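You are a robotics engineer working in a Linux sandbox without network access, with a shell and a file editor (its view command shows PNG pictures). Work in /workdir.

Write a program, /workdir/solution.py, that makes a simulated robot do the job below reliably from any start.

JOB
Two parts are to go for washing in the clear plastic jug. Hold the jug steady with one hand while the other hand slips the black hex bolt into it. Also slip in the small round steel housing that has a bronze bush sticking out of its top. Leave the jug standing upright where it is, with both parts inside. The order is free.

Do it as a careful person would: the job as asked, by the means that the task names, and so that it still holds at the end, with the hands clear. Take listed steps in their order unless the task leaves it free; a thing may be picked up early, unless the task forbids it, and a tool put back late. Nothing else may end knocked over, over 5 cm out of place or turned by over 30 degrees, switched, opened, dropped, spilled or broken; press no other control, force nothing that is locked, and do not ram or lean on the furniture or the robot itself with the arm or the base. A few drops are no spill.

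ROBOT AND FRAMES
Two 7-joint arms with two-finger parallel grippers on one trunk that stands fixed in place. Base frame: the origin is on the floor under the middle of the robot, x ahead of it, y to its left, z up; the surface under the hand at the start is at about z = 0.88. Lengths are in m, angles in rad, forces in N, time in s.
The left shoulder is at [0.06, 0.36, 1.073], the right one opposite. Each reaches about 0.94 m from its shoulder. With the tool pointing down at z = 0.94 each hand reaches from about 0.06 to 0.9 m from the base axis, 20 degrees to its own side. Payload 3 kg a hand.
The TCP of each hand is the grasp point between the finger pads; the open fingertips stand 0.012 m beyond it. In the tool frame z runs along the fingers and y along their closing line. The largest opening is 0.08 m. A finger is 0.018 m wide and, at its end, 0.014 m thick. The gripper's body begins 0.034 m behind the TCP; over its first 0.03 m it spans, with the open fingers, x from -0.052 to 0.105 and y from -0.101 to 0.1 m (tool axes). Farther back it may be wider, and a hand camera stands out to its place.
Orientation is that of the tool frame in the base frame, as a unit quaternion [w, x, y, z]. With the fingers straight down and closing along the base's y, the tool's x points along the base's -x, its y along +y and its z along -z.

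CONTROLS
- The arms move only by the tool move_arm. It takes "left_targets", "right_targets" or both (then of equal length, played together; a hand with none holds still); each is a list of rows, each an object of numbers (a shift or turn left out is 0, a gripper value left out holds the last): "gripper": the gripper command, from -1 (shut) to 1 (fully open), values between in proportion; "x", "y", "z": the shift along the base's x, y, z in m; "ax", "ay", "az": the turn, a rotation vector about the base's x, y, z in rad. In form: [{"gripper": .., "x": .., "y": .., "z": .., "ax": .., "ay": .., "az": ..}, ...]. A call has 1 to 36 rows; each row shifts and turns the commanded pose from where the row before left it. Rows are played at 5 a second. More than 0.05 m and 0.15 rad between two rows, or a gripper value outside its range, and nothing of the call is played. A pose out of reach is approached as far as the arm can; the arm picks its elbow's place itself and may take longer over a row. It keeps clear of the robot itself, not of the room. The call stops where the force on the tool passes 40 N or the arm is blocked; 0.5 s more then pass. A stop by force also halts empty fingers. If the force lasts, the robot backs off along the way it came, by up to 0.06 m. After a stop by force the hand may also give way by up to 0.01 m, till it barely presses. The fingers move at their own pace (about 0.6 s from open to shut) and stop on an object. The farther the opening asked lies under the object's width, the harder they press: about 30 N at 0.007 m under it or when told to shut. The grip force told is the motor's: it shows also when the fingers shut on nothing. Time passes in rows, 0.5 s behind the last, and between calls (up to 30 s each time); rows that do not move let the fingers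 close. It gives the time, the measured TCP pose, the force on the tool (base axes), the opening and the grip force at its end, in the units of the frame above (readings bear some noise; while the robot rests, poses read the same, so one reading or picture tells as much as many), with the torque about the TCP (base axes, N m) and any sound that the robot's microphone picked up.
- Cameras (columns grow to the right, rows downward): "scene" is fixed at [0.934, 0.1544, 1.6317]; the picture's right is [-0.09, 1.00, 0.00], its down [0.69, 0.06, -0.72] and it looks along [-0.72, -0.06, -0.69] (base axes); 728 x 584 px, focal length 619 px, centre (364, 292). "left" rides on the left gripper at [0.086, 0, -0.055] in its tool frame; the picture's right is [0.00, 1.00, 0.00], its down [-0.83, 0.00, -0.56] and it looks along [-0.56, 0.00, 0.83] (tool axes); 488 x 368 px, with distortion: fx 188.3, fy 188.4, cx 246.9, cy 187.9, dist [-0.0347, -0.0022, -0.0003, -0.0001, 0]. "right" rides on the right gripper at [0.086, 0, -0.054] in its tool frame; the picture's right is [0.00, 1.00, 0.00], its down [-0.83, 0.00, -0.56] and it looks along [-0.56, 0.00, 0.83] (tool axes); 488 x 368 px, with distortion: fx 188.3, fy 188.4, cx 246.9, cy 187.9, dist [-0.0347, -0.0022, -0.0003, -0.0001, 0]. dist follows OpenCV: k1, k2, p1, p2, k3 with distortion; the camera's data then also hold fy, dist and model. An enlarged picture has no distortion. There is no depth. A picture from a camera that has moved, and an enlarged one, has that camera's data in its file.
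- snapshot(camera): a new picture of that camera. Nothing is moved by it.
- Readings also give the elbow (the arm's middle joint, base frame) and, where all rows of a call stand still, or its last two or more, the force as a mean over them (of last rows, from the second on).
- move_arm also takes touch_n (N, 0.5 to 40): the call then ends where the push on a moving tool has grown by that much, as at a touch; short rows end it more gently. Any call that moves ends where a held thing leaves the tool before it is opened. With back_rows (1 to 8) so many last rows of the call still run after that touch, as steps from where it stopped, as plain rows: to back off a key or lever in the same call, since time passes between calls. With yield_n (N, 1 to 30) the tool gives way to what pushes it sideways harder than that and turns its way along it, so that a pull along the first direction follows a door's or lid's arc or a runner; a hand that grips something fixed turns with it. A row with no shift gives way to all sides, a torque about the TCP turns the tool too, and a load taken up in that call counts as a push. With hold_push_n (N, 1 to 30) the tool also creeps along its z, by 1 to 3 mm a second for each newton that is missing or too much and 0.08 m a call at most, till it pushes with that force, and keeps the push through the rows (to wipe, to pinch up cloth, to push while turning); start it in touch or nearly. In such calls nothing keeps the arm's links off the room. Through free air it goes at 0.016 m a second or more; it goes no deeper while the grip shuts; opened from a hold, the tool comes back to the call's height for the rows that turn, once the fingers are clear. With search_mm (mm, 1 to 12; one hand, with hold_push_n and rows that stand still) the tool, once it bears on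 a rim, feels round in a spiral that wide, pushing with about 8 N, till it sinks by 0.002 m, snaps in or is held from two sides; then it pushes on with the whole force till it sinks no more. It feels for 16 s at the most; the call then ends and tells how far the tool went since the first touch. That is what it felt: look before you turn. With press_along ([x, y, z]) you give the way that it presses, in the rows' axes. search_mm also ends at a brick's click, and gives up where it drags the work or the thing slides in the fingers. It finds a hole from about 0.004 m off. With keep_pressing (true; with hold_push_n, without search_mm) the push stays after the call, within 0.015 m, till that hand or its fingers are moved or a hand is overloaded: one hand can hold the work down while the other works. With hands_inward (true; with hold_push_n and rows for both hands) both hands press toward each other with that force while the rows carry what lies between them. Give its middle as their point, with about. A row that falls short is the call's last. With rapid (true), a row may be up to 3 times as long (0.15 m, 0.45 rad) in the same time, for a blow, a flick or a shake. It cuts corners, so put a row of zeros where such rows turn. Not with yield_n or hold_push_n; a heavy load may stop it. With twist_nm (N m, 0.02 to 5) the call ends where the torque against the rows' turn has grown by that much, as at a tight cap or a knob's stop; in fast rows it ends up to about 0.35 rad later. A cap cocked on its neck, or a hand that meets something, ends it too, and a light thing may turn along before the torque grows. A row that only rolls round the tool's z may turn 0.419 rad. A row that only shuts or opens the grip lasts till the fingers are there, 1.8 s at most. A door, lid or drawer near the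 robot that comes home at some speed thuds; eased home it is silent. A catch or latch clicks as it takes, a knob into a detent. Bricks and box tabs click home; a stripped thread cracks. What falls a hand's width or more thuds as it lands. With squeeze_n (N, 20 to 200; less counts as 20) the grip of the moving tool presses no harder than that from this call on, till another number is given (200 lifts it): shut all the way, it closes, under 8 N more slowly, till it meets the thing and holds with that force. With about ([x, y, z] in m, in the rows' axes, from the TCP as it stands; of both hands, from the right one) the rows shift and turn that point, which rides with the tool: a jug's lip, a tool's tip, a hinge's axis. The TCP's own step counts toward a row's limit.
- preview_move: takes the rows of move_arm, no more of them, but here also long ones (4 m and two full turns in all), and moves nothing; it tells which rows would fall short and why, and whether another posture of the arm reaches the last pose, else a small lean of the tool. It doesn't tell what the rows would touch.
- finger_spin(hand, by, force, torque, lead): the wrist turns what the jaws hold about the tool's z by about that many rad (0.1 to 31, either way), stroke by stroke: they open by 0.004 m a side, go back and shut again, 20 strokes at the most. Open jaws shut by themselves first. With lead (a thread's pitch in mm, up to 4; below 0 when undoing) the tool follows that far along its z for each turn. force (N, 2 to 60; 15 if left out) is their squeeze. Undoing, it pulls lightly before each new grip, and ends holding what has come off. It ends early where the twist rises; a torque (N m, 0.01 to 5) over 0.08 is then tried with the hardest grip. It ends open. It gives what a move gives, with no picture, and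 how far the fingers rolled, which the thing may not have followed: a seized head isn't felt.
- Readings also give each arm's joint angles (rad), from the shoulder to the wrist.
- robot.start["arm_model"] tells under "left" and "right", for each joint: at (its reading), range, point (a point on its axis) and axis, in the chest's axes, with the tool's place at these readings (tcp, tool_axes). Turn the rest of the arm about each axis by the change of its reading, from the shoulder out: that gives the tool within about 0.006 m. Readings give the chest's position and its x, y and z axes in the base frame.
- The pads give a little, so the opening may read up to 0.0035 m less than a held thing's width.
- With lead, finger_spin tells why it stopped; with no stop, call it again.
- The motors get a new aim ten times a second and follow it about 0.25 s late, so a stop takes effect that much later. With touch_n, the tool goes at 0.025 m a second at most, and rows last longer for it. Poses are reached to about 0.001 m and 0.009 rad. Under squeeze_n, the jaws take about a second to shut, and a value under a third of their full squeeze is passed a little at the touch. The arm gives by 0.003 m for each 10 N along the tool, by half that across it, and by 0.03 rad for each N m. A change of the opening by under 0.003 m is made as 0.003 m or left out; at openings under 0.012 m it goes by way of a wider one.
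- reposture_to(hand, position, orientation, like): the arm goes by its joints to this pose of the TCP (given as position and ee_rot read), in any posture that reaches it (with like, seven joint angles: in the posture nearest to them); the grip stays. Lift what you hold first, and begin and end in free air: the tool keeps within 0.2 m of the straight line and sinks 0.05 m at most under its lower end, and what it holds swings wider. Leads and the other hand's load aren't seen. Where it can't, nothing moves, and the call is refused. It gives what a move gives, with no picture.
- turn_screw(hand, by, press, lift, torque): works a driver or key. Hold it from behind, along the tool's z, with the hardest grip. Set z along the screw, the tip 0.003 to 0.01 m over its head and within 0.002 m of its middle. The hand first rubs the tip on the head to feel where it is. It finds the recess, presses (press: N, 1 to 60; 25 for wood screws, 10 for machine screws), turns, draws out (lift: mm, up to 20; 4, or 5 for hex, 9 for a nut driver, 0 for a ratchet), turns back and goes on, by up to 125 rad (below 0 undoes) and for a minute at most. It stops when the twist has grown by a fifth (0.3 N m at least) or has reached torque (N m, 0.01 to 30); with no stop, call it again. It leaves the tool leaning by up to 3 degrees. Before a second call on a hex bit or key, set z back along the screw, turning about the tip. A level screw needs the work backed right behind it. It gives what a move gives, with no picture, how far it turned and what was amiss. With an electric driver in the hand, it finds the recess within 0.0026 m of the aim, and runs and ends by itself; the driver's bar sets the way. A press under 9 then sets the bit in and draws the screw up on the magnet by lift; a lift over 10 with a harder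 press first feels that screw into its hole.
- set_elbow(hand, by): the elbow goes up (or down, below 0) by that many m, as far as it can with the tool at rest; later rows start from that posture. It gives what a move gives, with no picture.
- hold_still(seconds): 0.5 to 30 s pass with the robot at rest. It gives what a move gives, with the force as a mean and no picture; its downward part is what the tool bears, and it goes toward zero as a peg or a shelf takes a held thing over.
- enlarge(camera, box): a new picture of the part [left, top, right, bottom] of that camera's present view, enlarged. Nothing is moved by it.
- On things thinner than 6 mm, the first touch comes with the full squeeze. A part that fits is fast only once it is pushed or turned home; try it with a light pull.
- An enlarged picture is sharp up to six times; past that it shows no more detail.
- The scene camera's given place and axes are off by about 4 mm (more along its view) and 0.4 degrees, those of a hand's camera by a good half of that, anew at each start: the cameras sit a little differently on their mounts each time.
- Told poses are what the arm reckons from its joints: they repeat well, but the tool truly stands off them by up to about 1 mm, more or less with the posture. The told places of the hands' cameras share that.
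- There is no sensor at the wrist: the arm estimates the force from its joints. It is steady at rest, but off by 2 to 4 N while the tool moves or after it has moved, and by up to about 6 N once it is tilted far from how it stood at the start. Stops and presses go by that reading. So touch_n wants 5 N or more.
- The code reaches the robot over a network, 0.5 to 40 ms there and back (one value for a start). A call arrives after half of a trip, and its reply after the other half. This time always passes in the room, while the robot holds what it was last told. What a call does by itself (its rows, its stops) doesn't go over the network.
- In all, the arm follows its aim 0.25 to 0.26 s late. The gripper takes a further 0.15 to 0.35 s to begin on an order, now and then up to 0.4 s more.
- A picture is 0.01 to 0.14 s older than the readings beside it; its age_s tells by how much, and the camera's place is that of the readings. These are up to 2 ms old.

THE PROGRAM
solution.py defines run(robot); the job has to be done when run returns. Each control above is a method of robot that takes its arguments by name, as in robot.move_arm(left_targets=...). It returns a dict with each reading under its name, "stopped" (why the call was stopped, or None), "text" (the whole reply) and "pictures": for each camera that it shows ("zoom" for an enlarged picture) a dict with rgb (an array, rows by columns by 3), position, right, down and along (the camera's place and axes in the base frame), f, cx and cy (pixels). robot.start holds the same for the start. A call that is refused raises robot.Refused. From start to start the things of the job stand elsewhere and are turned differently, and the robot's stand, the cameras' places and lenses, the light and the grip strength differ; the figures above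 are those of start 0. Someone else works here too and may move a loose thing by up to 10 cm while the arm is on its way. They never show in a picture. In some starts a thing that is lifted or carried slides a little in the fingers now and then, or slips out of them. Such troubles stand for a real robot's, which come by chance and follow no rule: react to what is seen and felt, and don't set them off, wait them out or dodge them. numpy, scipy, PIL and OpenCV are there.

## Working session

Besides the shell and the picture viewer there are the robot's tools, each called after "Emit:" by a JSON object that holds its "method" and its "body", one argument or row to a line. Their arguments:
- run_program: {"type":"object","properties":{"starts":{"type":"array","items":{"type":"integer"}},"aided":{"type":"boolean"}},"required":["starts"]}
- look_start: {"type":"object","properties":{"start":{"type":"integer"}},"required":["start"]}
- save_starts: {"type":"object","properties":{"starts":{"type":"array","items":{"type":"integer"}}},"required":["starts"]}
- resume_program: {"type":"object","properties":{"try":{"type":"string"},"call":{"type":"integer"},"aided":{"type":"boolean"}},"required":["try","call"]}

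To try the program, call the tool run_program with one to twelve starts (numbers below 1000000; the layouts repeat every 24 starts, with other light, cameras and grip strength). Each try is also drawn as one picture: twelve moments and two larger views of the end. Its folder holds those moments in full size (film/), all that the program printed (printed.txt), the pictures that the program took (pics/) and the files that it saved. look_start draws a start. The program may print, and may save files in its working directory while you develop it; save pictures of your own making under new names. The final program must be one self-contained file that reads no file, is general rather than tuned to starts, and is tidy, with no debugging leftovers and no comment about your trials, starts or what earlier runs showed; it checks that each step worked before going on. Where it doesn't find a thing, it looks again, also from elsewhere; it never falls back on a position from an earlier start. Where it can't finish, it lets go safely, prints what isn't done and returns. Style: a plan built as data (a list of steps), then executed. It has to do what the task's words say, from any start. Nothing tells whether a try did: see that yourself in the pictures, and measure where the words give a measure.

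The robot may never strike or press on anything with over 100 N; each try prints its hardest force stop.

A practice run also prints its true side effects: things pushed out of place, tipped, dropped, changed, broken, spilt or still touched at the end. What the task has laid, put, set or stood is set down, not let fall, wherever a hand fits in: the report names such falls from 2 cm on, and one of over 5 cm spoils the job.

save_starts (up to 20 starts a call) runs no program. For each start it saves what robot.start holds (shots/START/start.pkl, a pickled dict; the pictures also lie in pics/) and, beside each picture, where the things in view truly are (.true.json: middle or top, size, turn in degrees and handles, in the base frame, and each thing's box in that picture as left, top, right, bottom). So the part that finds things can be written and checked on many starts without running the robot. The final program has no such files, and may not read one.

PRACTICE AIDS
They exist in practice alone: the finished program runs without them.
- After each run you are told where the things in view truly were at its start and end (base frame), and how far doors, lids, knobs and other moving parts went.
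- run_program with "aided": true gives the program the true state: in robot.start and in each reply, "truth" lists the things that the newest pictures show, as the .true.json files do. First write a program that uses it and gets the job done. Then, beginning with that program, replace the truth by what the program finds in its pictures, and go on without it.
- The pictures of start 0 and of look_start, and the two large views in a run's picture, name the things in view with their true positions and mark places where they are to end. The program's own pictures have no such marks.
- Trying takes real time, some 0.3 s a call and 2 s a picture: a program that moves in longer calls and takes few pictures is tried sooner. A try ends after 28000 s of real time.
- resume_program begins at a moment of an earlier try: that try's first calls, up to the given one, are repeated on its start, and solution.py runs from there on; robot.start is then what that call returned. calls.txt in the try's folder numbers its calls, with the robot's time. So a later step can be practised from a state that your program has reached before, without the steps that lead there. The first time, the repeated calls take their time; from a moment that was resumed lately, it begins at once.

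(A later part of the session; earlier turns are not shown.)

```bash
cd /workdir; ls -la . src runs; cat src/head.py; cat src/kin.py
```

```text
.:
total 68
drwxr-xr-x  7 agent agent  4096 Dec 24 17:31 .
drwxr-xr-x 22 root  root   4096 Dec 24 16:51 ..
-rw-r--r--  1 agent agent   826 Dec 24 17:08 e1.py
-rw-r--r--  1 agent agent  1723 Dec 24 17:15 e2.py
-rw-r--r--  1 agent agent  1862 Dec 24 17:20 e3.py
-rw-r--r--  1 agent agent  1856 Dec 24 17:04 geo.py
-rw-r--r--  1 agent agent   570 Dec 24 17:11 mont.py
-rw-r--r--  1 agent agent  1464 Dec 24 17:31 offl.py
drwxr-xr-x  2 agent agent  4096 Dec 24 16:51 pics
drwxr-xr-x  8 agent agent  4096 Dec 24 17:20 runs
drwxr-xr-x 42 agent agent  4096 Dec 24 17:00 shots
-rw-r--r--  1 agent agent 10768 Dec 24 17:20 solution.py
drwxr-xr-x  2 agent agent  4096 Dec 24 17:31 src
drwxr-xr-x  3 agent agent  4096 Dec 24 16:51 start0
-rw-r--r--  1 agent agent   735 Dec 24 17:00 tab.py

runs:
total 32
drwxr-xr-x 8 agent agent 4096 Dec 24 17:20 .
drwxr-xr-x 7 agent agent 4096 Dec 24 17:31 ..
drwxr-xr-x 4 agent agent 4096 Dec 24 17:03 003_start12
drwxr-xr-x 4 agent agent 4096 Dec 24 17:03 003_start16
drwxr-xr-x 4 agent agent 4096 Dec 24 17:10 004_start7
drwxr-xr-x 4 agent agent 4096 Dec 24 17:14 005_start7
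drwxr-xr-x 4 agent agent 4096 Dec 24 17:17 006_start4
drwxr-xr-x 4 agent agent 4096 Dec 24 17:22 007_start22

src:
total 56
drwxr-xr-x 2 agent agent  4096 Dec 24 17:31 .
drwxr-xr-x 7 agent agent  4096 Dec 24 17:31 ..
-rw-r--r-- 1 agent agent  3081 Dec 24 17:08 explib.py
-rw-r--r-- 1 agent agent  1345 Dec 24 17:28 head.py
-rw-r--r-- 1 agent agent 10914 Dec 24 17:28 kin.py
-rw-r--r-- 1 agent agent  5825 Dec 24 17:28 kin_old.py
-rw-r--r-- 1 agent agent 17484 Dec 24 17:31 plan.py
"""Put the bush housing and the hex bolt into the clear jug while the other hand holds the jug.

The program finds the three things by matching their outlines in the pictures, chooses which hand
holds and how, builds a list of steps and executes it. A step that fails its check leads to a new
look and a new plan.
"""
from dataclasses import dataclass, replace
from itertools import product

import cv2
import numpy as np
from scipy.sparse.csgraph import dijkstra
from scipy.spatial.transform import Rotation

HANDS = ("left", "right")
OTHER = {"left": "right", "right": "left"}
UP = np.array([0.0, 0.0, 1.0])

# Heights (m): the bench top, what may stand on it where the work is, and what may stand at its far ends.
BENCH = 0.88
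CLUTTER_HEIGHT = 0.07
TALL_HEIGHT = 0.25
WORK_HALF_WIDTH = 0.54

# The jug, measured from the middle of its foot; its x axis points at the handle.
JUG_HEIGHT = 0.145
JUG_FLOOR = 0.004
RIM_RADIUS = 0.0594
FOOT_RADIUS = 0.0505
HANDLE_WIDTH = 0.022
HANDLE_LINE = np.array([(0.058, 0.134), (0.08, 0.135), (0.089, 0.132), (0.0945, 0.125), (0.096, 0.116), (0.0946, 0.03)])
WALL_THICKNESS = 0.003

# The parts as stacks of cylinders (radius, from, to) along their own z axis.
HOUSING_STACK = ((0.034, 0.0, 0.008), (0.0245, 0.008, 0.03), (0.012, 0.03, 0.046))
BOLT_STACK = ((0.006, -0.026, 0.0185), (0.01, 0.0185, 0.026))


# ---------------------------------------------------------------- geometry

def unit(v):
    v = np.asarray(v, float)
    return v / (np.linalg.norm(v, axis=-1, keepdims=True) + 1e-12)


def heading(angle):
    return np.stack([np.cos(angle), np.sin(angle), np.zeros_like(angle, float)], -1)


def turn(axis, angle):
    """Rotation matrices about one axis, for an angle or an array of angles."""
    K = np.cross(np.eye(3), unit(axis))
    angle = np.asarray(angle, float)[..., None, None]
    return np.eye(3) + np.sin(angle) * K + (1 - np.cos(angle)) * (K @ K)


def apply(R, v):
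    return (R @ v[..., None])[..., 0]


def inverse(R):
    return np.swapaxes(R, -1, -2)


def angle_about(axis, u, v):
    return np.arctan2(np.cross(u, v) @ axis, (u * v).sum(-1) - (u @ axis) * (v @ axis))


def two_turns(first, second, u, v, branch):
    """Angles about two perpendicular axes that take u to v; NaN where there are none."""
    a, b = v @ first, u @ second
    square = (u * u).sum(-1) - a * a - b * b
    c = branch * np.sqrt(np.where(square > 0, square, np.nan))
    between = np.multiply.outer(a, first) + np.multiply.outer(b, second) + np.multiply.outer(c, np.cross(first, second))
    return angle_about(first, between, v), angle_about(second, u, between)


def wrapped(angle):
    return (angle + np.pi) % (2 * np.pi) - np.pi


def tool_frame(fingers, closing):
    z = unit(fingers)
    y = unit(closing - (closing @ z) * z)
    return np.column_stack([np.cross(y, z), y, z])


def ring(radius, z, count):
    return heading(np.linspace(0, 2 * np.pi, count, endpoint=False)) * np.reshape(radius, (-1, 1)) + UP * z


def rim_radius(angle):
    """Radius of the jug's rim, with the spout opposite the handle."""
    return RIM_RADIUS + 0.012 * np.exp(-(wrapped(angle - np.pi) / 0.27) ** 2)


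def polyline(points, count):
    run = np.r_[0, np.cumsum(np.linalg.norm(np.diff(points, axis=0), axis=1))]
    return np.column_stack([np.interp(np.linspace(0, run[-1], count), run, column) for column in points.T])


def jug_shell():
    rim = rim_radius(np.linspace(0, 2 * np.pi, 60, endpoint=False))
    rings = [ring(rim, JUG_HEIGHT, 60)]
    rings += [ring(np.interp(z, (0, JUG_HEIGHT), (FOOT_RADIUS, RIM_RADIUS - 0.001)), z, 30) for z in np.linspace(0.01, 0.13, 7)]
    rings += [np.insert(polyline(HANDLE_LINE + 0.003, 14), 1, side * HANDLE_WIDTH / 2, axis=1) for side in (-1, 1)]
    return np.vstack(rings)


def stack_shell(stack):
    return np.vstack([ring(r, z, int(6 + 400 * r)) for r, low, high in stack for z in (low, high)])


SHELLS = {"jug": jug_shell(), "housing": stack_shell(HOUSING_STACK), "bolt": stack_shell(BOLT_STACK)}


@dataclass
class Thing:
    """A rigid thing: its kind, and its own frame in the base frame."""
    kind: str
    pos: np.ndarray
    rot: np.ndarray

    def place(self, points):
        return points @ self.rot.T + self.pos

    def shell(self):
        return self.place(SHELLS[self.kind])


# ---------------------------------------------------------------- the robot's shape and kinematics

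def hand_boxes(opening):
    """Boxes (low corner, high corner) in the tool frame: body, fittings, camera, then the four finger boxes."""
    w = opening / 2
    boxes = [((-0.02, -0.101, -0.06), (0.02, 0.101, -0.034)), ((-0.03, -0.103, -0.112), (0.03, 0.103, -0.06)),
             ((-0.052, -0.018, -0.08), (-0.02, 0.018, -0.037)), ((0.074, -0.014, -0.084), (0.108, 0.014, -0.046)),
             ((0.03, -0.007, -0.112), (0.09, 0.007, -0.072))]
    for near, far in ((w, w + 0.014), (-w - 0.014, -w)):
        boxes.append(((-0.009, near, -0.01), (0.009, far, 0.012)))
    for near, far in ((w + 0.008, w + 0.026), (-w - 0.026, -w - 0.008)):
        boxes.append(((-0.0105, near, -0.034), (0.0105, far, -0.01)))
    return np.array(boxes)


BODY = slice(0, 5)


def box_gap(pos, rot, boxes, points):
    """Least distance between points of the base frame and boxes that ride on each of the given tool poses."""
    local = ((points - pos[..., None, :]) @ rot).astype(np.float32)
    least = np.full(local.shape[:-2], np.inf, np.float32)
    for low, high in boxes.astype(np.float32):
        outside = np.maximum(np.maximum(low - local, local - high), 0)
        least = np.minimum(least, np.einsum("...k,...k", outside, outside).min(-1))
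    return np.sqrt(least)


def lowest(pos, rot, boxes):
    """Height of the lowest corner of the boxes for each tool pose."""
    rise = rot[..., 2, :]
    return pos[..., 2] + (rise @ boxes.mean(1).T - np.abs(rise) @ (boxes[:, 1] - boxes[:, 0]).T / 2).min(-1)


def ball_gap(a, radius_a, b, radius_b):
    """Least gap between each set of balls in a (..., m, 3) and the one set b (k, 3)."""
    a, b = (a - b[0]).astype(np.float32), (b - b[0]).astype(np.float32)
    square = (a * a).sum(-1)[..., None] + (b * b).sum(-1) - 2 * a @ b.T
    return ((np.sqrt(np.maximum(square, 0)) - np.float32(radius_b)).min(-1) - radius_a).min(-1)


class Arm:
    """Kinematics of one arm, and balls that cover it."""

    SWINGS = np.array([0, 0.08, 0.17, 0.28, 0.42, 0.6, 0.85, 1.2, 1.7, 2.4])

    def __init__(self, start, hand):
        model = start["arm_model"][hand]
        chest = np.array(start["chest position"], float)
        self.side = 1 if hand == "left" else -1
        self.at = np.array(model["at"], float)
        self.low, self.high = np.array(model["range"], float).T
        self.point = np.array(model["point"], float) + chest
        self.axis = unit(model["axis"])
        self.tcp = np.array(model["tcp"], float) + chest
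        self.rot = Rotation.from_matrix(np.array(model["tool_axes"], float).T).as_matrix()
        offset = self.point[6] - self.point[5]
        self.knuckle = offset - (offset @ self.axis[6]) * self.axis[6]
        self.rest = np.array([0.3, 0.0, 0.2, 1.9, 0.0, 1.1, 0.0])
        self.cover()

    def cover(self):
        p, a, tool = self.point, self.axis, self.rot[:, 2]
        upper, fore, knuckle = unit(p[2] - p[1]), a[4] * np.sign(a[4] @ (p[4] - p[3])), p[5] + self.knuckle
        balls = [(0, p[0] - UP * d, 0.07) for d in (0.12, 0.22)]
        balls += [(1, p[1] + a[1] * d, 0.062) for d in (-0.07, 0, 0.07)]
        balls += [(2, p[1] + upper * d, 0.062) for d in (0.12, 0.2, 0.28)]
        balls += [(3, p[3] + a[3] * d, 0.06) for d in (-0.055, 0, 0.055)]
        balls += [(4, p[4] - fore * d - a[5] * s, r) for d, s, r in (
            (0.31, 0, 0.062), (0.23, 0, 0.062), (0.17, 0.04, 0.05), (0.12, 0.075, 0.04), (0.07, 0.085, 0.04),
            (0, 0.08, 0.054), (0, 0.04, 0.054))]
        balls += [(5, p[5] + a[5] * 0.008, 0.052), (5, p[5] + self.knuckle / 2, 0.052)]
        balls += [(5, knuckle + tool * d, 0.049) for d in (-0.038, 0, 0.035)]
        hand = [(0, 0, -0.132, 0.047), (0, 0.06 * self.side, -0.124, 0.034), (0, -0.07 * self.side, -0.112, 0.024)]
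        hand += [(0, y, -0.052, 0.024) for y in np.linspace(-0.081, 0.081, 7)]
        hand += [(0, y, -0.084, 0.031) for y in np.linspace(-0.078, 0.078, 6)]
        hand += [(-0.035, 0, -0.058, 0.028), (0.091, 0, -0.065, 0.022), (0.06, 0, -0.09, 0.016)]
        self.arm_balls = len(balls) + 3
        hand += [(0, y, -0.012, 0.026) for y in (-0.028, 0.028)]
        balls += [(6, self.tcp + self.rot @ ball[:3], ball[3]) for ball in hand]
        self.link, self.centre, self.radius = (np.array(column) for column in zip(*balls))

    def links(self, q):
        """Rigid motion (R, t) of each link from the model's posture, for joint angles of shape (..., 7)."""
        R, t, Rs, ts = np.eye(3), np.zeros(3), [], []
        for i in range(7):
            J = turn(self.axis[i], q[..., i] - self.at[i])
            t = t + apply(R, self.point[i] - J @ self.point[i])
            R = R @ J
            Rs.append(R)
            ts.append(t)
        return np.stack(Rs, -3), np.stack(ts, -2)

    def pose(self, q):
        R, t = self.links(q)
        return R[..., 6, :, :] @ self.tcp + t[..., 6, :], R[..., 6, :, :] @ self.rot

    def balls(self, q):
        R, t = self.links(q)
        return np.concatenate([self.centre[self.link == i] @ inverse(R[..., i, :, :]) + t[..., i, None, :] for i in range(7)], -2)

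    def postures(self, pos, rot):
        """Closed-form joint angles (n, k, 7) for n poses, over both branches of wrist and shoulder; NaN where none."""
        a, shoulder, elbow, wrist = self.axis, self.point[0], self.point[3], self.point[4]
        M = (rot @ self.rot.T)[:, None]
        outward = apply(inverse(M), (pos - shoulder)[:, None])
        d7 = angle_about(a[6], outward, self.knuckle) + np.r_[self.SWINGS, -self.SWINGS[1:], np.pi]
        M6 = M @ turn(a[6], -d7)
        to_shoulder = shoulder - pos[:, None] - M6 @ (wrist - self.tcp)
        u, v = wrist - elbow, shoulder - elbow
        cosine = (u @ u + v @ v - (to_shoulder ** 2).sum(-1)) / (2 * np.linalg.norm(u) * np.linalg.norm(v))
        d4 = angle_about(a[3], u, v) - np.arccos(np.where(np.abs(cosine) < 1, cosine, np.nan))
        R4 = turn(a[3], d4)
        found = []
        for flip in (1, -1):
            d5, d6 = two_turns(a[4], a[5], apply(inverse(M6), to_shoulder), inverse(R4) @ v + elbow - wrist, flip)
            M3 = M6 @ inverse(R4 @ turn(a[4], d5) @ turn(a[5], d6))
            for lean in (1, -1):
                d1, d2 = two_turns(a[0], a[1], a[2], M3 @ a[2], lean)
                d3 = angle_about(a[2], a[1], inverse(turn(a[0], d1) @ turn(a[1], d2)) @ M3 @ a[1])
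                found.append(np.stack([d1, d2, d3, d4, d5, d6, d7], -1))
        return self.low + (np.concatenate(found, 1) + self.at - self.low) % (2 * np.pi)

    def strain(self, q):
        """How awkward a posture is: far from rest, near a joint's end or near full stretch; inf if unusable."""
        room = np.minimum(q - self.low, self.high - q)
        cost = ((q - self.rest) ** 2) @ np.array([0.12, 0.06, 0.15, 0.0, 0.06, 0.03, 0.015])
        cost += 5 * (np.maximum(0.45 - room, 0) ** 2).sum(-1) + 3 * np.maximum(1.1 - q[..., 3], 0) ** 2
        return np.where((room.min(-1) > 0.1) & (q[..., 3] > 0.66), cost, np.inf)

    def follow(self, pos, rot, q, rounds=12):
        """Joint angles for poses near the postures q, by damped least squares, and which poses were met."""
        for _ in range(rounds):
            R, t = self.links(q)
            p = R[..., 6, :, :] @ self.tcp + t[..., 6, :]
            miss = rot @ inverse(R[..., 6, :, :] @ self.rot)
            twist = Rotation.from_matrix(miss.reshape(-1, 3, 3)).as_rotvec().reshape(p.shape)
            error = np.concatenate([pos - p, 0.3 * twist], -1)
            axes = apply(R, self.axis)
            Jt = np.concatenate([np.cross(axes, p[..., None, :] - apply(R, self.point) - t), 0.3 * axes], -1)
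            step = Jt @ np.linalg.solve(inverse(Jt) @ Jt + 2e-4 * np.eye(6), error[..., None])
            q = np.clip(q + np.clip(step[..., 0], -0.3, 0.3), self.low + 0.05, self.high - 0.05)
        return q, np.linalg.norm(error, axis=-1) < 0.001
```

```bash
cd /workdir; cat src/plan.py; cat offl.py
```

```text
# ---------------------------------------------------------------- choosing grips

TILTS = np.radians([0, 15, -15, 30, -30, 42, -42, 54, -54])
YAWS = np.radians(np.arange(0, 360, 15))
DOWN = tool_frame(-UP, np.array([0.0, 1.0, 0.0]))
HALF_TURN = np.diag([-1.0, -1.0, 1.0])
LOOSEN = 0.014


class Moves:
    """A table of straight approaches, one to a row.

    pos, rot: the tool's end pose; back: from there to where the approach begins; width: of what is gripped;
    opening: of the fingers around it; load: pose (4 x 4) of the carried part in the tool frame; cost: lower is better.
    """

    def __init__(self, **columns):
        self.__dict__.update(columns)

    @classmethod
    def of(cls, rows):
        return cls(**{name: np.array([row[name] for row in rows]) for name in rows[0]})

    @classmethod
    def joined(cls, tables):
        return cls(**{name: np.concatenate([vars(t)[name] for t in tables]) for name in vars(tables[0])})

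    def __getitem__(self, index):
        return Moves(**{name: column[index] for name, column in vars(self).items()})

    def __len__(self):
        return len(self.cost)

    def costing(self, extra):
        """The rows that stay usable with this extra cost, cheapest first."""
        cost = self.cost + extra
        order = np.argsort(cost)[:np.isfinite(cost).sum()]
        return Moves(**{**vars(self), "cost": cost})[order]

    def following(self, old, new):
        """The same approaches after their thing has gone from old to new."""
        R = new.rot @ old.rot.T
        return Moves(**{**vars(self), "pos": (self.pos - old.pos) @ R.T + new.pos, "rot": R @ self.rot, "back": self.back @ R.T})

    def track(self, count):
        return self.pos[:, None] + np.linspace(0, 1, count)[:, None] * self.back[:, None]


def tightness(gap, least, ample):
    """Cost of a gap: nothing from ample on, 1 at least, unusable under that."""
    return np.where(gap >= least, (np.maximum(ample - gap, 0) / (ample - least)) ** 2, np.inf)


def tip_drop(rot):
    """How far the fingertips' lowest corner lies under the TCP."""
    return -0.012 * rot[2, 2] + 0.009 * abs(rot[2, 0]) + 0.02 * abs(rot[2, 1])


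def headroom(balls, radius):
    """Least height of each set of balls over whatever may stand on the bench."""
    aside = np.minimum(np.abs(balls[..., 1]) + radius - WORK_HALF_WIDTH, balls[..., 0] + radius - 0.3)
    over_tall = np.maximum(balls[..., 2] - radius - BENCH - TALL_HEIGHT, -aside)
    return np.minimum(balls[..., 2] - radius - BENCH - CLUTTER_HEIGHT, over_tall).min(-1)


def self_gap(arm, balls):
    """Gap between the wrist or hand and the same arm's column and shoulder."""
    near, far = np.flatnonzero(arm.link <= 2)[:-1], arm.link >= 5
    distance = np.linalg.norm(balls[..., near, None, :] - balls[..., None, far, :], axis=-1)
    return (distance - arm.radius[near, None] - arm.radius[far]).min((-1, -2))


def jug_gap(jug, balls, radius):
    x, y, z = np.moveaxis((balls - jug.pos) @ jug.rot, -1, 0)
    above = np.maximum(z - JUG_HEIGHT, 0)
    body = np.hypot(x, y) - RIM_RADIUS - 0.002
    slab = np.hypot(np.maximum(np.abs(x - 0.015) - 0.087, 0), np.maximum(np.abs(y) - 0.013, 0))
    return (np.hypot(np.maximum(np.minimum(body, slab), 0), above) - radius).min(-1)


def fitted(arm, moves, jug):
    """The moves that this arm can make, each with its postures at the end (q) and at the beginning (q_back)."""
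    if len(moves):
        q = arm.postures(moves.pos, moves.rot)
        strain = arm.strain(q)
        order = np.argsort(strain, 1)[:, :6]
        q, strain = np.take_along_axis(q, order[:, :, None], 1), np.take_along_axis(strain, order, 1)
        balls = arm.balls(np.nan_to_num(q))
        links, radius = balls[:, :, 5:arm.arm_balls], arm.radius[5:arm.arm_balls]
        strain += tightness(headroom(links, radius), -0.015, 0.02) + tightness(jug_gap(jug, links, radius), 0.005, 0.03)
        strain += tightness(self_gap(arm, balls), 0.01, 0.04)
        moves = Moves(**vars(moves), q=q[np.arange(len(q)), strain.argmin(1)]).costing(strain.min(1))
    if not len(moves):
        return moves
    moves.q_back, met = arm.follow(moves.pos + moves.back, moves.rot, moves.q, 8)
    swing = np.abs(moves.q_back - moves.q).max(1)
    return moves.costing(np.where(met & (swing < 0.9), 0.3 * arm.strain(moves.q_back) + swing ** 2, np.inf))


def holds(jug):
    """Ways to hold the jug: by the handle's bar, by its top, or by the rim with the hand leaning clear of the mouth."""
    rows = []

    def add(pos, rot, width, cost):
        opening = width + 0.03
        for flip in (np.eye(3), HALF_TURN):
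            rows.append(dict(pos=pos, rot=rot @ flip, back=-0.06 * rot[:, 2], width=width, opening=opening, cost=cost))

    x, y = np.eye(3)[:2]
    for pitch, skew in product(np.radians([30, 45, 60, 75]), np.radians([0, 14, -14, 27, -27])):
        add(np.array([0.0955, 0, 0.112]), turn(UP, skew) @ turn(y, pitch) @ DOWN, HANDLE_WIDTH, 1.5 * skew ** 2)
    for pitch, roll in product(np.radians([0, 15, 30]), np.radians([0, 14, -14, 25, -25])):
        add(np.array([0.084, 0, 0.133]), turn(x, roll) @ turn(y, pitch) @ DOWN, HANDLE_WIDTH, 0.3 + 2.5 * roll ** 2)
    for around, lean in product(np.radians(np.r_[30:151:12, -150:-29:12]), np.radians([48, -48, 58, -58])):
        rot = turn(y, 0.06) @ turn(x, lean) @ tool_frame(-UP, x)
        pos = np.array([RIM_RADIUS - 0.0009, 0, JUG_HEIGHT + tip_drop(rot) - (0.0125 if abs(lean) < 0.9 else 0.0102)])
        add(turn(UP, around) @ pos, turn(UP, around) @ rot, WALL_THICKNESS, 1.5)
    moves = Moves.of(rows).following(Thing("jug", np.zeros(3), np.eye(3)), jug)
    body = hand_boxes(0)[BODY]
    return moves.costing(0.3 * tightness(box_gap(moves.pos, moves.rot, body, jug.shell()), 0.002, 0.006)
                         + 0.5 * tightness(lowest(moves.pos, moves.rot, body) - BENCH - CLUTTER_HEIGHT, 0.003, 0.02))


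def stands(part):
    return part.kind == "housing" and part.rot[2, 2] > 0.9


def picks(part, obstacles):
    """Ways to take a part off the bench: a standing housing by its bush, anything else across its axis."""
    rows = []

    def add(place, rot, width, cost, group=0):
        load = np.eye(4)
        load[:3, :3], load[:3, 3] = rot.T @ part.rot, rot.T @ (part.pos - place)
        rows.append(dict(pos=place, rot=rot, back=0.1 * rot[:, 2] / rot[2, 2], width=width,
                         opening=min(width + 0.026, 0.08), cost=cost, group=group, load=load))

    x, y = np.eye(3)[:2]
    axis = part.rot[:, 2]
    if stands(part):
        radius, foot, _ = HOUSING_STACK[2]
        for (group, tilt), yaw in product(enumerate(TILTS), YAWS):
            rot = turn(UP, yaw) @ turn(y, tilt) @ DOWN
            add(part.pos + UP * (foot + 0.0015 + tip_drop(rot)), rot, 2 * radius, 0.8 * tilt ** 2, group)
    elif abs(axis[2]) > 0.9:
        radius, low, high = max(HOUSING_STACK if part.kind == "housing" else BOLT_STACK, key=lambda c: axis[2] * c[1])
        top = max(part.place(UP * low), part.place(UP * high), key=lambda p: p[2])
        for tilt, yaw in product(TILTS[:3], YAWS):
            add(top - UP * 0.004, turn(UP, yaw) @ turn(y, tilt) @ DOWN, 2 * radius, 2 * tilt ** 2)
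    else:
        width, stations = (0.012, (0.001, -0.009)) if part.kind == "bolt" else (0.049, (0.02,))
        for station, tilt, skew, roll, end in product(stations, TILTS[:5], (0, 0.25, -0.25), (0, 0.12, -0.12), (0, np.pi)):
            rot = turn(UP, np.arctan2(axis[1], axis[0]) + end + skew) @ turn(x, roll) @ turn(y, tilt) @ DOWN
            place = part.place(UP * station)
            place[2] = max(place[2] + 0.004, BENCH + 0.0017 + tip_drop(rot), part.shell()[:, 2].max() - 0.028)
            add(place, rot, width, 2 * tilt ** 2 + 8 * skew ** 2 + 50 * roll ** 2 + 30 * abs(station - stations[0]))
    moves = Moves.of(rows)
    boxes = hand_boxes(moves.opening[0])
    gap = box_gap(moves.track(5), moves.rot[:, None], boxes, obstacles).min(1)
    return moves.costing(2 * tightness(gap, 0.005, 0.02) + tightness(lowest(moves.pos, moves.rot, boxes[BODY]) - BENCH, 0.03, 0.045))


def carried(kind, load):
    return SHELLS[kind] @ inverse(load[..., :3, :3]) + load[..., None, :3, 3]


def box_points(boxes, spacing):
    """Points along the edges of boxes."""
    points = []
    for low, high in boxes:
        steps = [np.linspace(a, b, int((b - a) / spacing) + 2) for a, b in zip(low, high)]
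        grid = np.stack(np.meshgrid(*steps), -1).reshape(-1, 3)
        points.append(grid[(np.isclose(grid, low) | np.isclose(grid, high)).sum(1) >= 2])
    return np.vstack(points)


def drops(jug, kind, pick, tilts):
    """Ways to lower the part, gripped as in pick, into the jug's mouth as deep as the gripper's body allows."""
    rows = []
    part = carried(kind, pick.load)
    middle = (part.min(0) + part.max(0)) / 2
    for tilt, yaw, (entry, slant) in product(tilts, YAWS, ((0, 0), (0.012, 0), (0.013, 0.4))):
        rot = turn(UP, yaw) @ turn(np.eye(3)[1], tilt) @ DOWN
        aside = heading(yaw) * (1 if tilt > 0 else -1)
        way = UP + slant * aside
        bottom = (part @ rot[2]).min()
        for height in (-0.028, -0.018, -0.008, 0.002, 0.012, 0.022):
            depth = -(height + bottom)
            if depth > 0.011:
                pos = jug.pos + UP * (JUG_HEIGHT + height) + aside * (entry - slant * depth) - (rot @ middle) * (1 - UP)
                rows.append(dict(pos=pos, rot=rot, back=way * (depth + 0.055), cost=22 * (height + 0.028) + 10 * entry,
                                 group=pick.group, load=pick.load, opening=min(pick.width + LOOSEN, 0.08)))
    moves = Moves.of(rows)
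    boxes = hand_boxes(moves.opening[0])
    moves = moves.costing(0.3 * tightness(box_gap(moves.pos, moves.rot, boxes[BODY], jug.shell()[:90]), 0.005, 0.008))
    inside = np.vstack([part, box_points(boxes[5:], 1)]) @ inverse(moves.rot) + (moves.pos - jug.pos)[:, None]
    sunk = JUG_HEIGHT + 0.004 - inside[..., 2]
    at_rim = inside + sunk[..., None] * (moves.back / moves.back[:, 2:])[:, None]
    wall = np.interp(inside[..., 2], (0, JUG_HEIGHT), (FOOT_RADIUS, RIM_RADIUS)) - 0.002
    gap = np.minimum(wall - np.linalg.norm(inside[..., :2], axis=-1), RIM_RADIUS - 0.002 - np.linalg.norm(at_rim[..., :2], axis=-1))
    return moves.costing(tightness(np.where(sunk > 0, gap, 1).min(1), 0.005, 0.016))


def beside_holder(arm, moves, kind, holder, hold, most=30):
    """The best of these moves that keep clear of the other arm as it holds the jug."""
    if not len(moves):
        return moves
    theirs, n = holder.balls(hold.q), arm.arm_balls
    mine = arm.balls(np.stack([moves.q, (moves.q + moves.q_back) / 2, moves.q_back], 1))
    links = np.minimum(ball_gap(mine[:, :, :n], arm.radius[:n], theirs, holder.radius),
                       ball_gap(mine[:, :, n:], arm.radius[n:], theirs[:n], holder.radius[:n])).min(1)
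    hands = ball_gap(mine[:, :, n:-2], arm.radius[n:-2], theirs[n:-2], holder.radius[n:-2]).min(1)
    moves = moves.costing(1.5 * tightness(links, 0.01, 0.05) + 1.5 * tightness(hands, 0.003, 0.035))[:most]
    if not len(moves):
        return moves
    own = box_points(hand_boxes(moves.opening[0]), 0.02)
    points = np.concatenate([np.broadcast_to(own, (len(moves), *own.shape)), carried(kind, moves.load)], 1) @ inverse(moves.rot)
    swept = (points[:, None] + moves.track(7)[:, :, None]).reshape(len(moves), -1, 3)
    return moves.costing(1.5 * tightness(box_gap(hold.pos, hold.rot, hand_boxes(hold.width), swept), 0.007, 0.025))


@dataclass
class Errand:
    """How one part gets into the jug; early means that it has to be picked up before the jug is held."""
    kind: str
    pick: Moves
    early: bool
    cost: float


def errand_options(arm, jug, part, obstacles):
    """The picks of a part that this arm can make, and the drops that go with them."""
    pick = fitted(arm, picks(part, obstacles), jug)
    if not len(pick):
        return pick, pick
    if stands(part):
        tables = [drops(jug, part.kind, pick[pick.group == g][0], TILTS[[g]]) for g in np.unique(pick.group)]
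    else:
        tables = [drops(jug, part.kind, pick[0], TILTS)]
    return pick, fitted(arm, Moves.joined(tables), jug)


def best_errand(arm, kind, options, holder, hold):
    pick, drop = options
    drop = beside_holder(arm, drop, kind, holder, hold, 60)
    errands = []
    for group in np.unique(drop.group) if len(drop) else ():
        ways = pick[pick.group == group]
        free = beside_holder(arm, ways[:40], kind, holder, hold, 4)
        cost = drop.cost[drop.group == group][0]
        errands.append(Errand(kind, ways[0], True, cost + ways.cost[0] + 2.5))
        if len(free):
            errands.append(Errand(kind, free[0], False, cost + free.cost[0]))
    return min(errands, key=lambda e: e.cost, default=None)


def choose(arms, jug, parts, holding=None):
    """The holding hand, its hold and the errands (for the first part at least) that cost least, or None.

    holding, a pair of hand and hold, is the hold already taken; it is kept unless another is clearly better.
    """
    best, missed = (np.inf, None), 12.0
    for hand in HANDS:
        holder, arm = arms[hand], arms[OTHER[hand]]
        options = [errand_options(arm, jug, part, np.vstack([t.shell() for t in [jug] + parts[i + 1:]]))
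                   for i, part in enumerate(parts)]
        floor = [pick.cost[0] + drop.cost[0] if len(drop) else missed for pick, drop in options]
        table = fitted(holder, holds(jug), jug)
        candidates = [(table.cost[i], table[i]) for i in range(len(table))]
        if holding and holding[0] == hand:
            candidates.insert(0, (-2.0, holding[1]))
        for cost, hold in candidates if len(options[0][1]) else ():
            errands = []
            for i, part in enumerate(parts):
                if cost + sum(floor[i:]) >= best[0]:
                    break
                errand = best_errand(arm, part.kind, options[i], holder, hold)
                cost += errand.cost if errand else missed if errands else np.inf
                errands += [errand] if errand else []
            else:
                best = min(best, (cost, (hand, hold, errands)), key=lambda b: b[0])
    return best[1]


# ---------------------------------------------------------------- ways through free air

class Airspace:
    """Joint paths for one arm that keep clear of the bench, the jug, the other arm and itself."""

    MARGIN = 0.03

    def __init__(self, arm, other, other_q, jug=None, load=None):
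        self.arm, self.jug, self.load = arm, jug, load
        self.theirs = other.balls(other_q), other.radius

    def gap(self, q):
        balls, radius = self.arm.balls(q), self.arm.radius
        gap = self_gap(self.arm, balls)
        if self.load is not None:
            pos, rot = self.arm.pose(q)
            points = self.load @ inverse(rot) + pos[..., None, :]
            balls, radius = np.concatenate([balls, points], -2), np.r_[radius, np.full(len(self.load), 0.008)]
        balls, radius = balls[..., 5:, :], radius[5:]
        gap = np.minimum(gap, np.minimum(headroom(balls, radius), ball_gap(balls, radius, *self.theirs)))
        return gap if self.jug is None else np.minimum(gap, jug_gap(self.jug, balls, radius))

    def path(self, start, goal):
        """Postures that lead from start to goal, or None. The margin narrows toward an end that is itself tight."""
        ends = np.array([start, goal])
        end_gaps = self.gap(ends)
        end_pos, end_rot = self.arm.pose(ends)

        def free(q):
            pos, rot = self.arm.pose(q)
            away = np.linalg.norm(pos[:, None] - end_pos, axis=-1) + 0.05 * np.linalg.norm(q[:, None] - ends, axis=-1)
            ok = self.gap(q) >= np.minimum(self.MARGIN, (end_gaps - 0.003 + 0.12 * away).min(1))
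            if self.load is not None:
                ok &= rot[:, 2, 2] < end_rot[:, 2, 2].max() + 0.25
                ok &= (pos[:, 0] > end_pos[:, 0].min() - 0.03) & (pos[:, 2] < end_pos[:, 2].max() + 0.12)
            return ok

        def open_between(a, b):
            return free(np.linspace(a, b, int(np.abs(b - a).max() / 0.04) + 3)).all()

        if open_between(start, goal):
            return [goal]
        rng = np.random.default_rng(0)
        for count, spread in ((300, 0.25), (900, 0.6)):
            nodes = start + np.clip(rng.uniform(-0.2, 1.2, (count, 1)), 0, 1) * (goal - start)
            nodes = np.clip(nodes + rng.normal(0, spread, (count, 7)) * rng.uniform(0.3, 1, (count, 1)), self.arm.low + 0.1, self.arm.high - 0.1)
            raised = [self.arm.follow(end_pos + UP * rise, end_rot, ends)[0] for rise in (0.05, 0.1, 0.16)]
            nodes = np.vstack(raised + [nodes[nodes[:, 3] > 0.66]])
            nodes = np.vstack([ends, nodes[free(nodes)][:160]])
            lengths = np.linalg.norm((nodes[:, None] - nodes) * np.array([2, 2, 1.5, 1.5, 1, 1, 0.5]), axis=-1) + 0.4
            for _ in range(400):
                distance, before = dijkstra(lengths, indices=0, return_predecessors=True)
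                if not np.isfinite(distance[1]):
                    break
                route = [1]
                while route[0]:
                    route.insert(0, before[route[0]])
                shut = next(((a, b) for a, b in zip(route, route[1:]) if not open_between(nodes[a], nodes[b])), None)
                if shut is None:
                    return list(nodes[route[1:]])
                lengths[shut] = lengths[shut[::-1]] = np.inf
        return None
import pickle,time,json,sys
exec(''.join(open(f'/workdir/src/{n}.py').read() for n in ('head','kin','plan')))
def true_things(th):
    o={}
    for t in th:
        if t['name']=='measuring jug':
            a=np.radians(t['yaw']); c=np.array(t['centre'])-0.015*heading(a); c[2]=BENCH; o['jug']=Thing('jug',c,turn(UP,a))
        if t['name']=='bush housing': o['housing']=Thing('housing',np.array(t['centre'])-0.015*UP,np.eye(3))
        if t['name']=='hex bolt':
            ax=turn(UP,np.radians(t['yaw']-90))@np.array([0.9976,0,0.07]); o['bolt']=Thing('bolt',np.array(t['centre']),tool_frame(ax,UP))
    return o
def load(s):
    st=pickle.load(open(f'/workdir/shots/{s}/start.pkl','rb')); th=[]
    for c in ['scene','left','right']: th+=json.load(open(f'/workdir/shots/{s}/pics/000_{c}.true.json'))['things']
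    return st,true_things(th)
def describe(arms,T,res):
    if res is None: return 'NONE'
    hand,hold,er=res; j=T['jug']
    s=f"{hand} w{hold.width:.3f} loc{np.round((hold.pos-j.pos)@j.rot,3)} z{np.round(hold.rot[:,2],2)} camup{hold.rot[2,0]:.1f} c{hold.cost:.1f}"
    for e in er: s+=f" | {e.kind} g{e.pick.group} early{int(e.early)} c{e.cost:.1f} pc{e.pick.cost:.1f}"
    return s
if __name__=='__main__':
    for s in map(int,sys.argv[1:]):
        st,T=load(s); arms={h:Arm(st,h) for h in HANDS}; t=time.time()
        res=choose(arms,T['jug'],[T['housing'],T['bolt']])
        print(s,describe(arms,T,res),f'{time.time()-t:.0f}s',flush=True)
```

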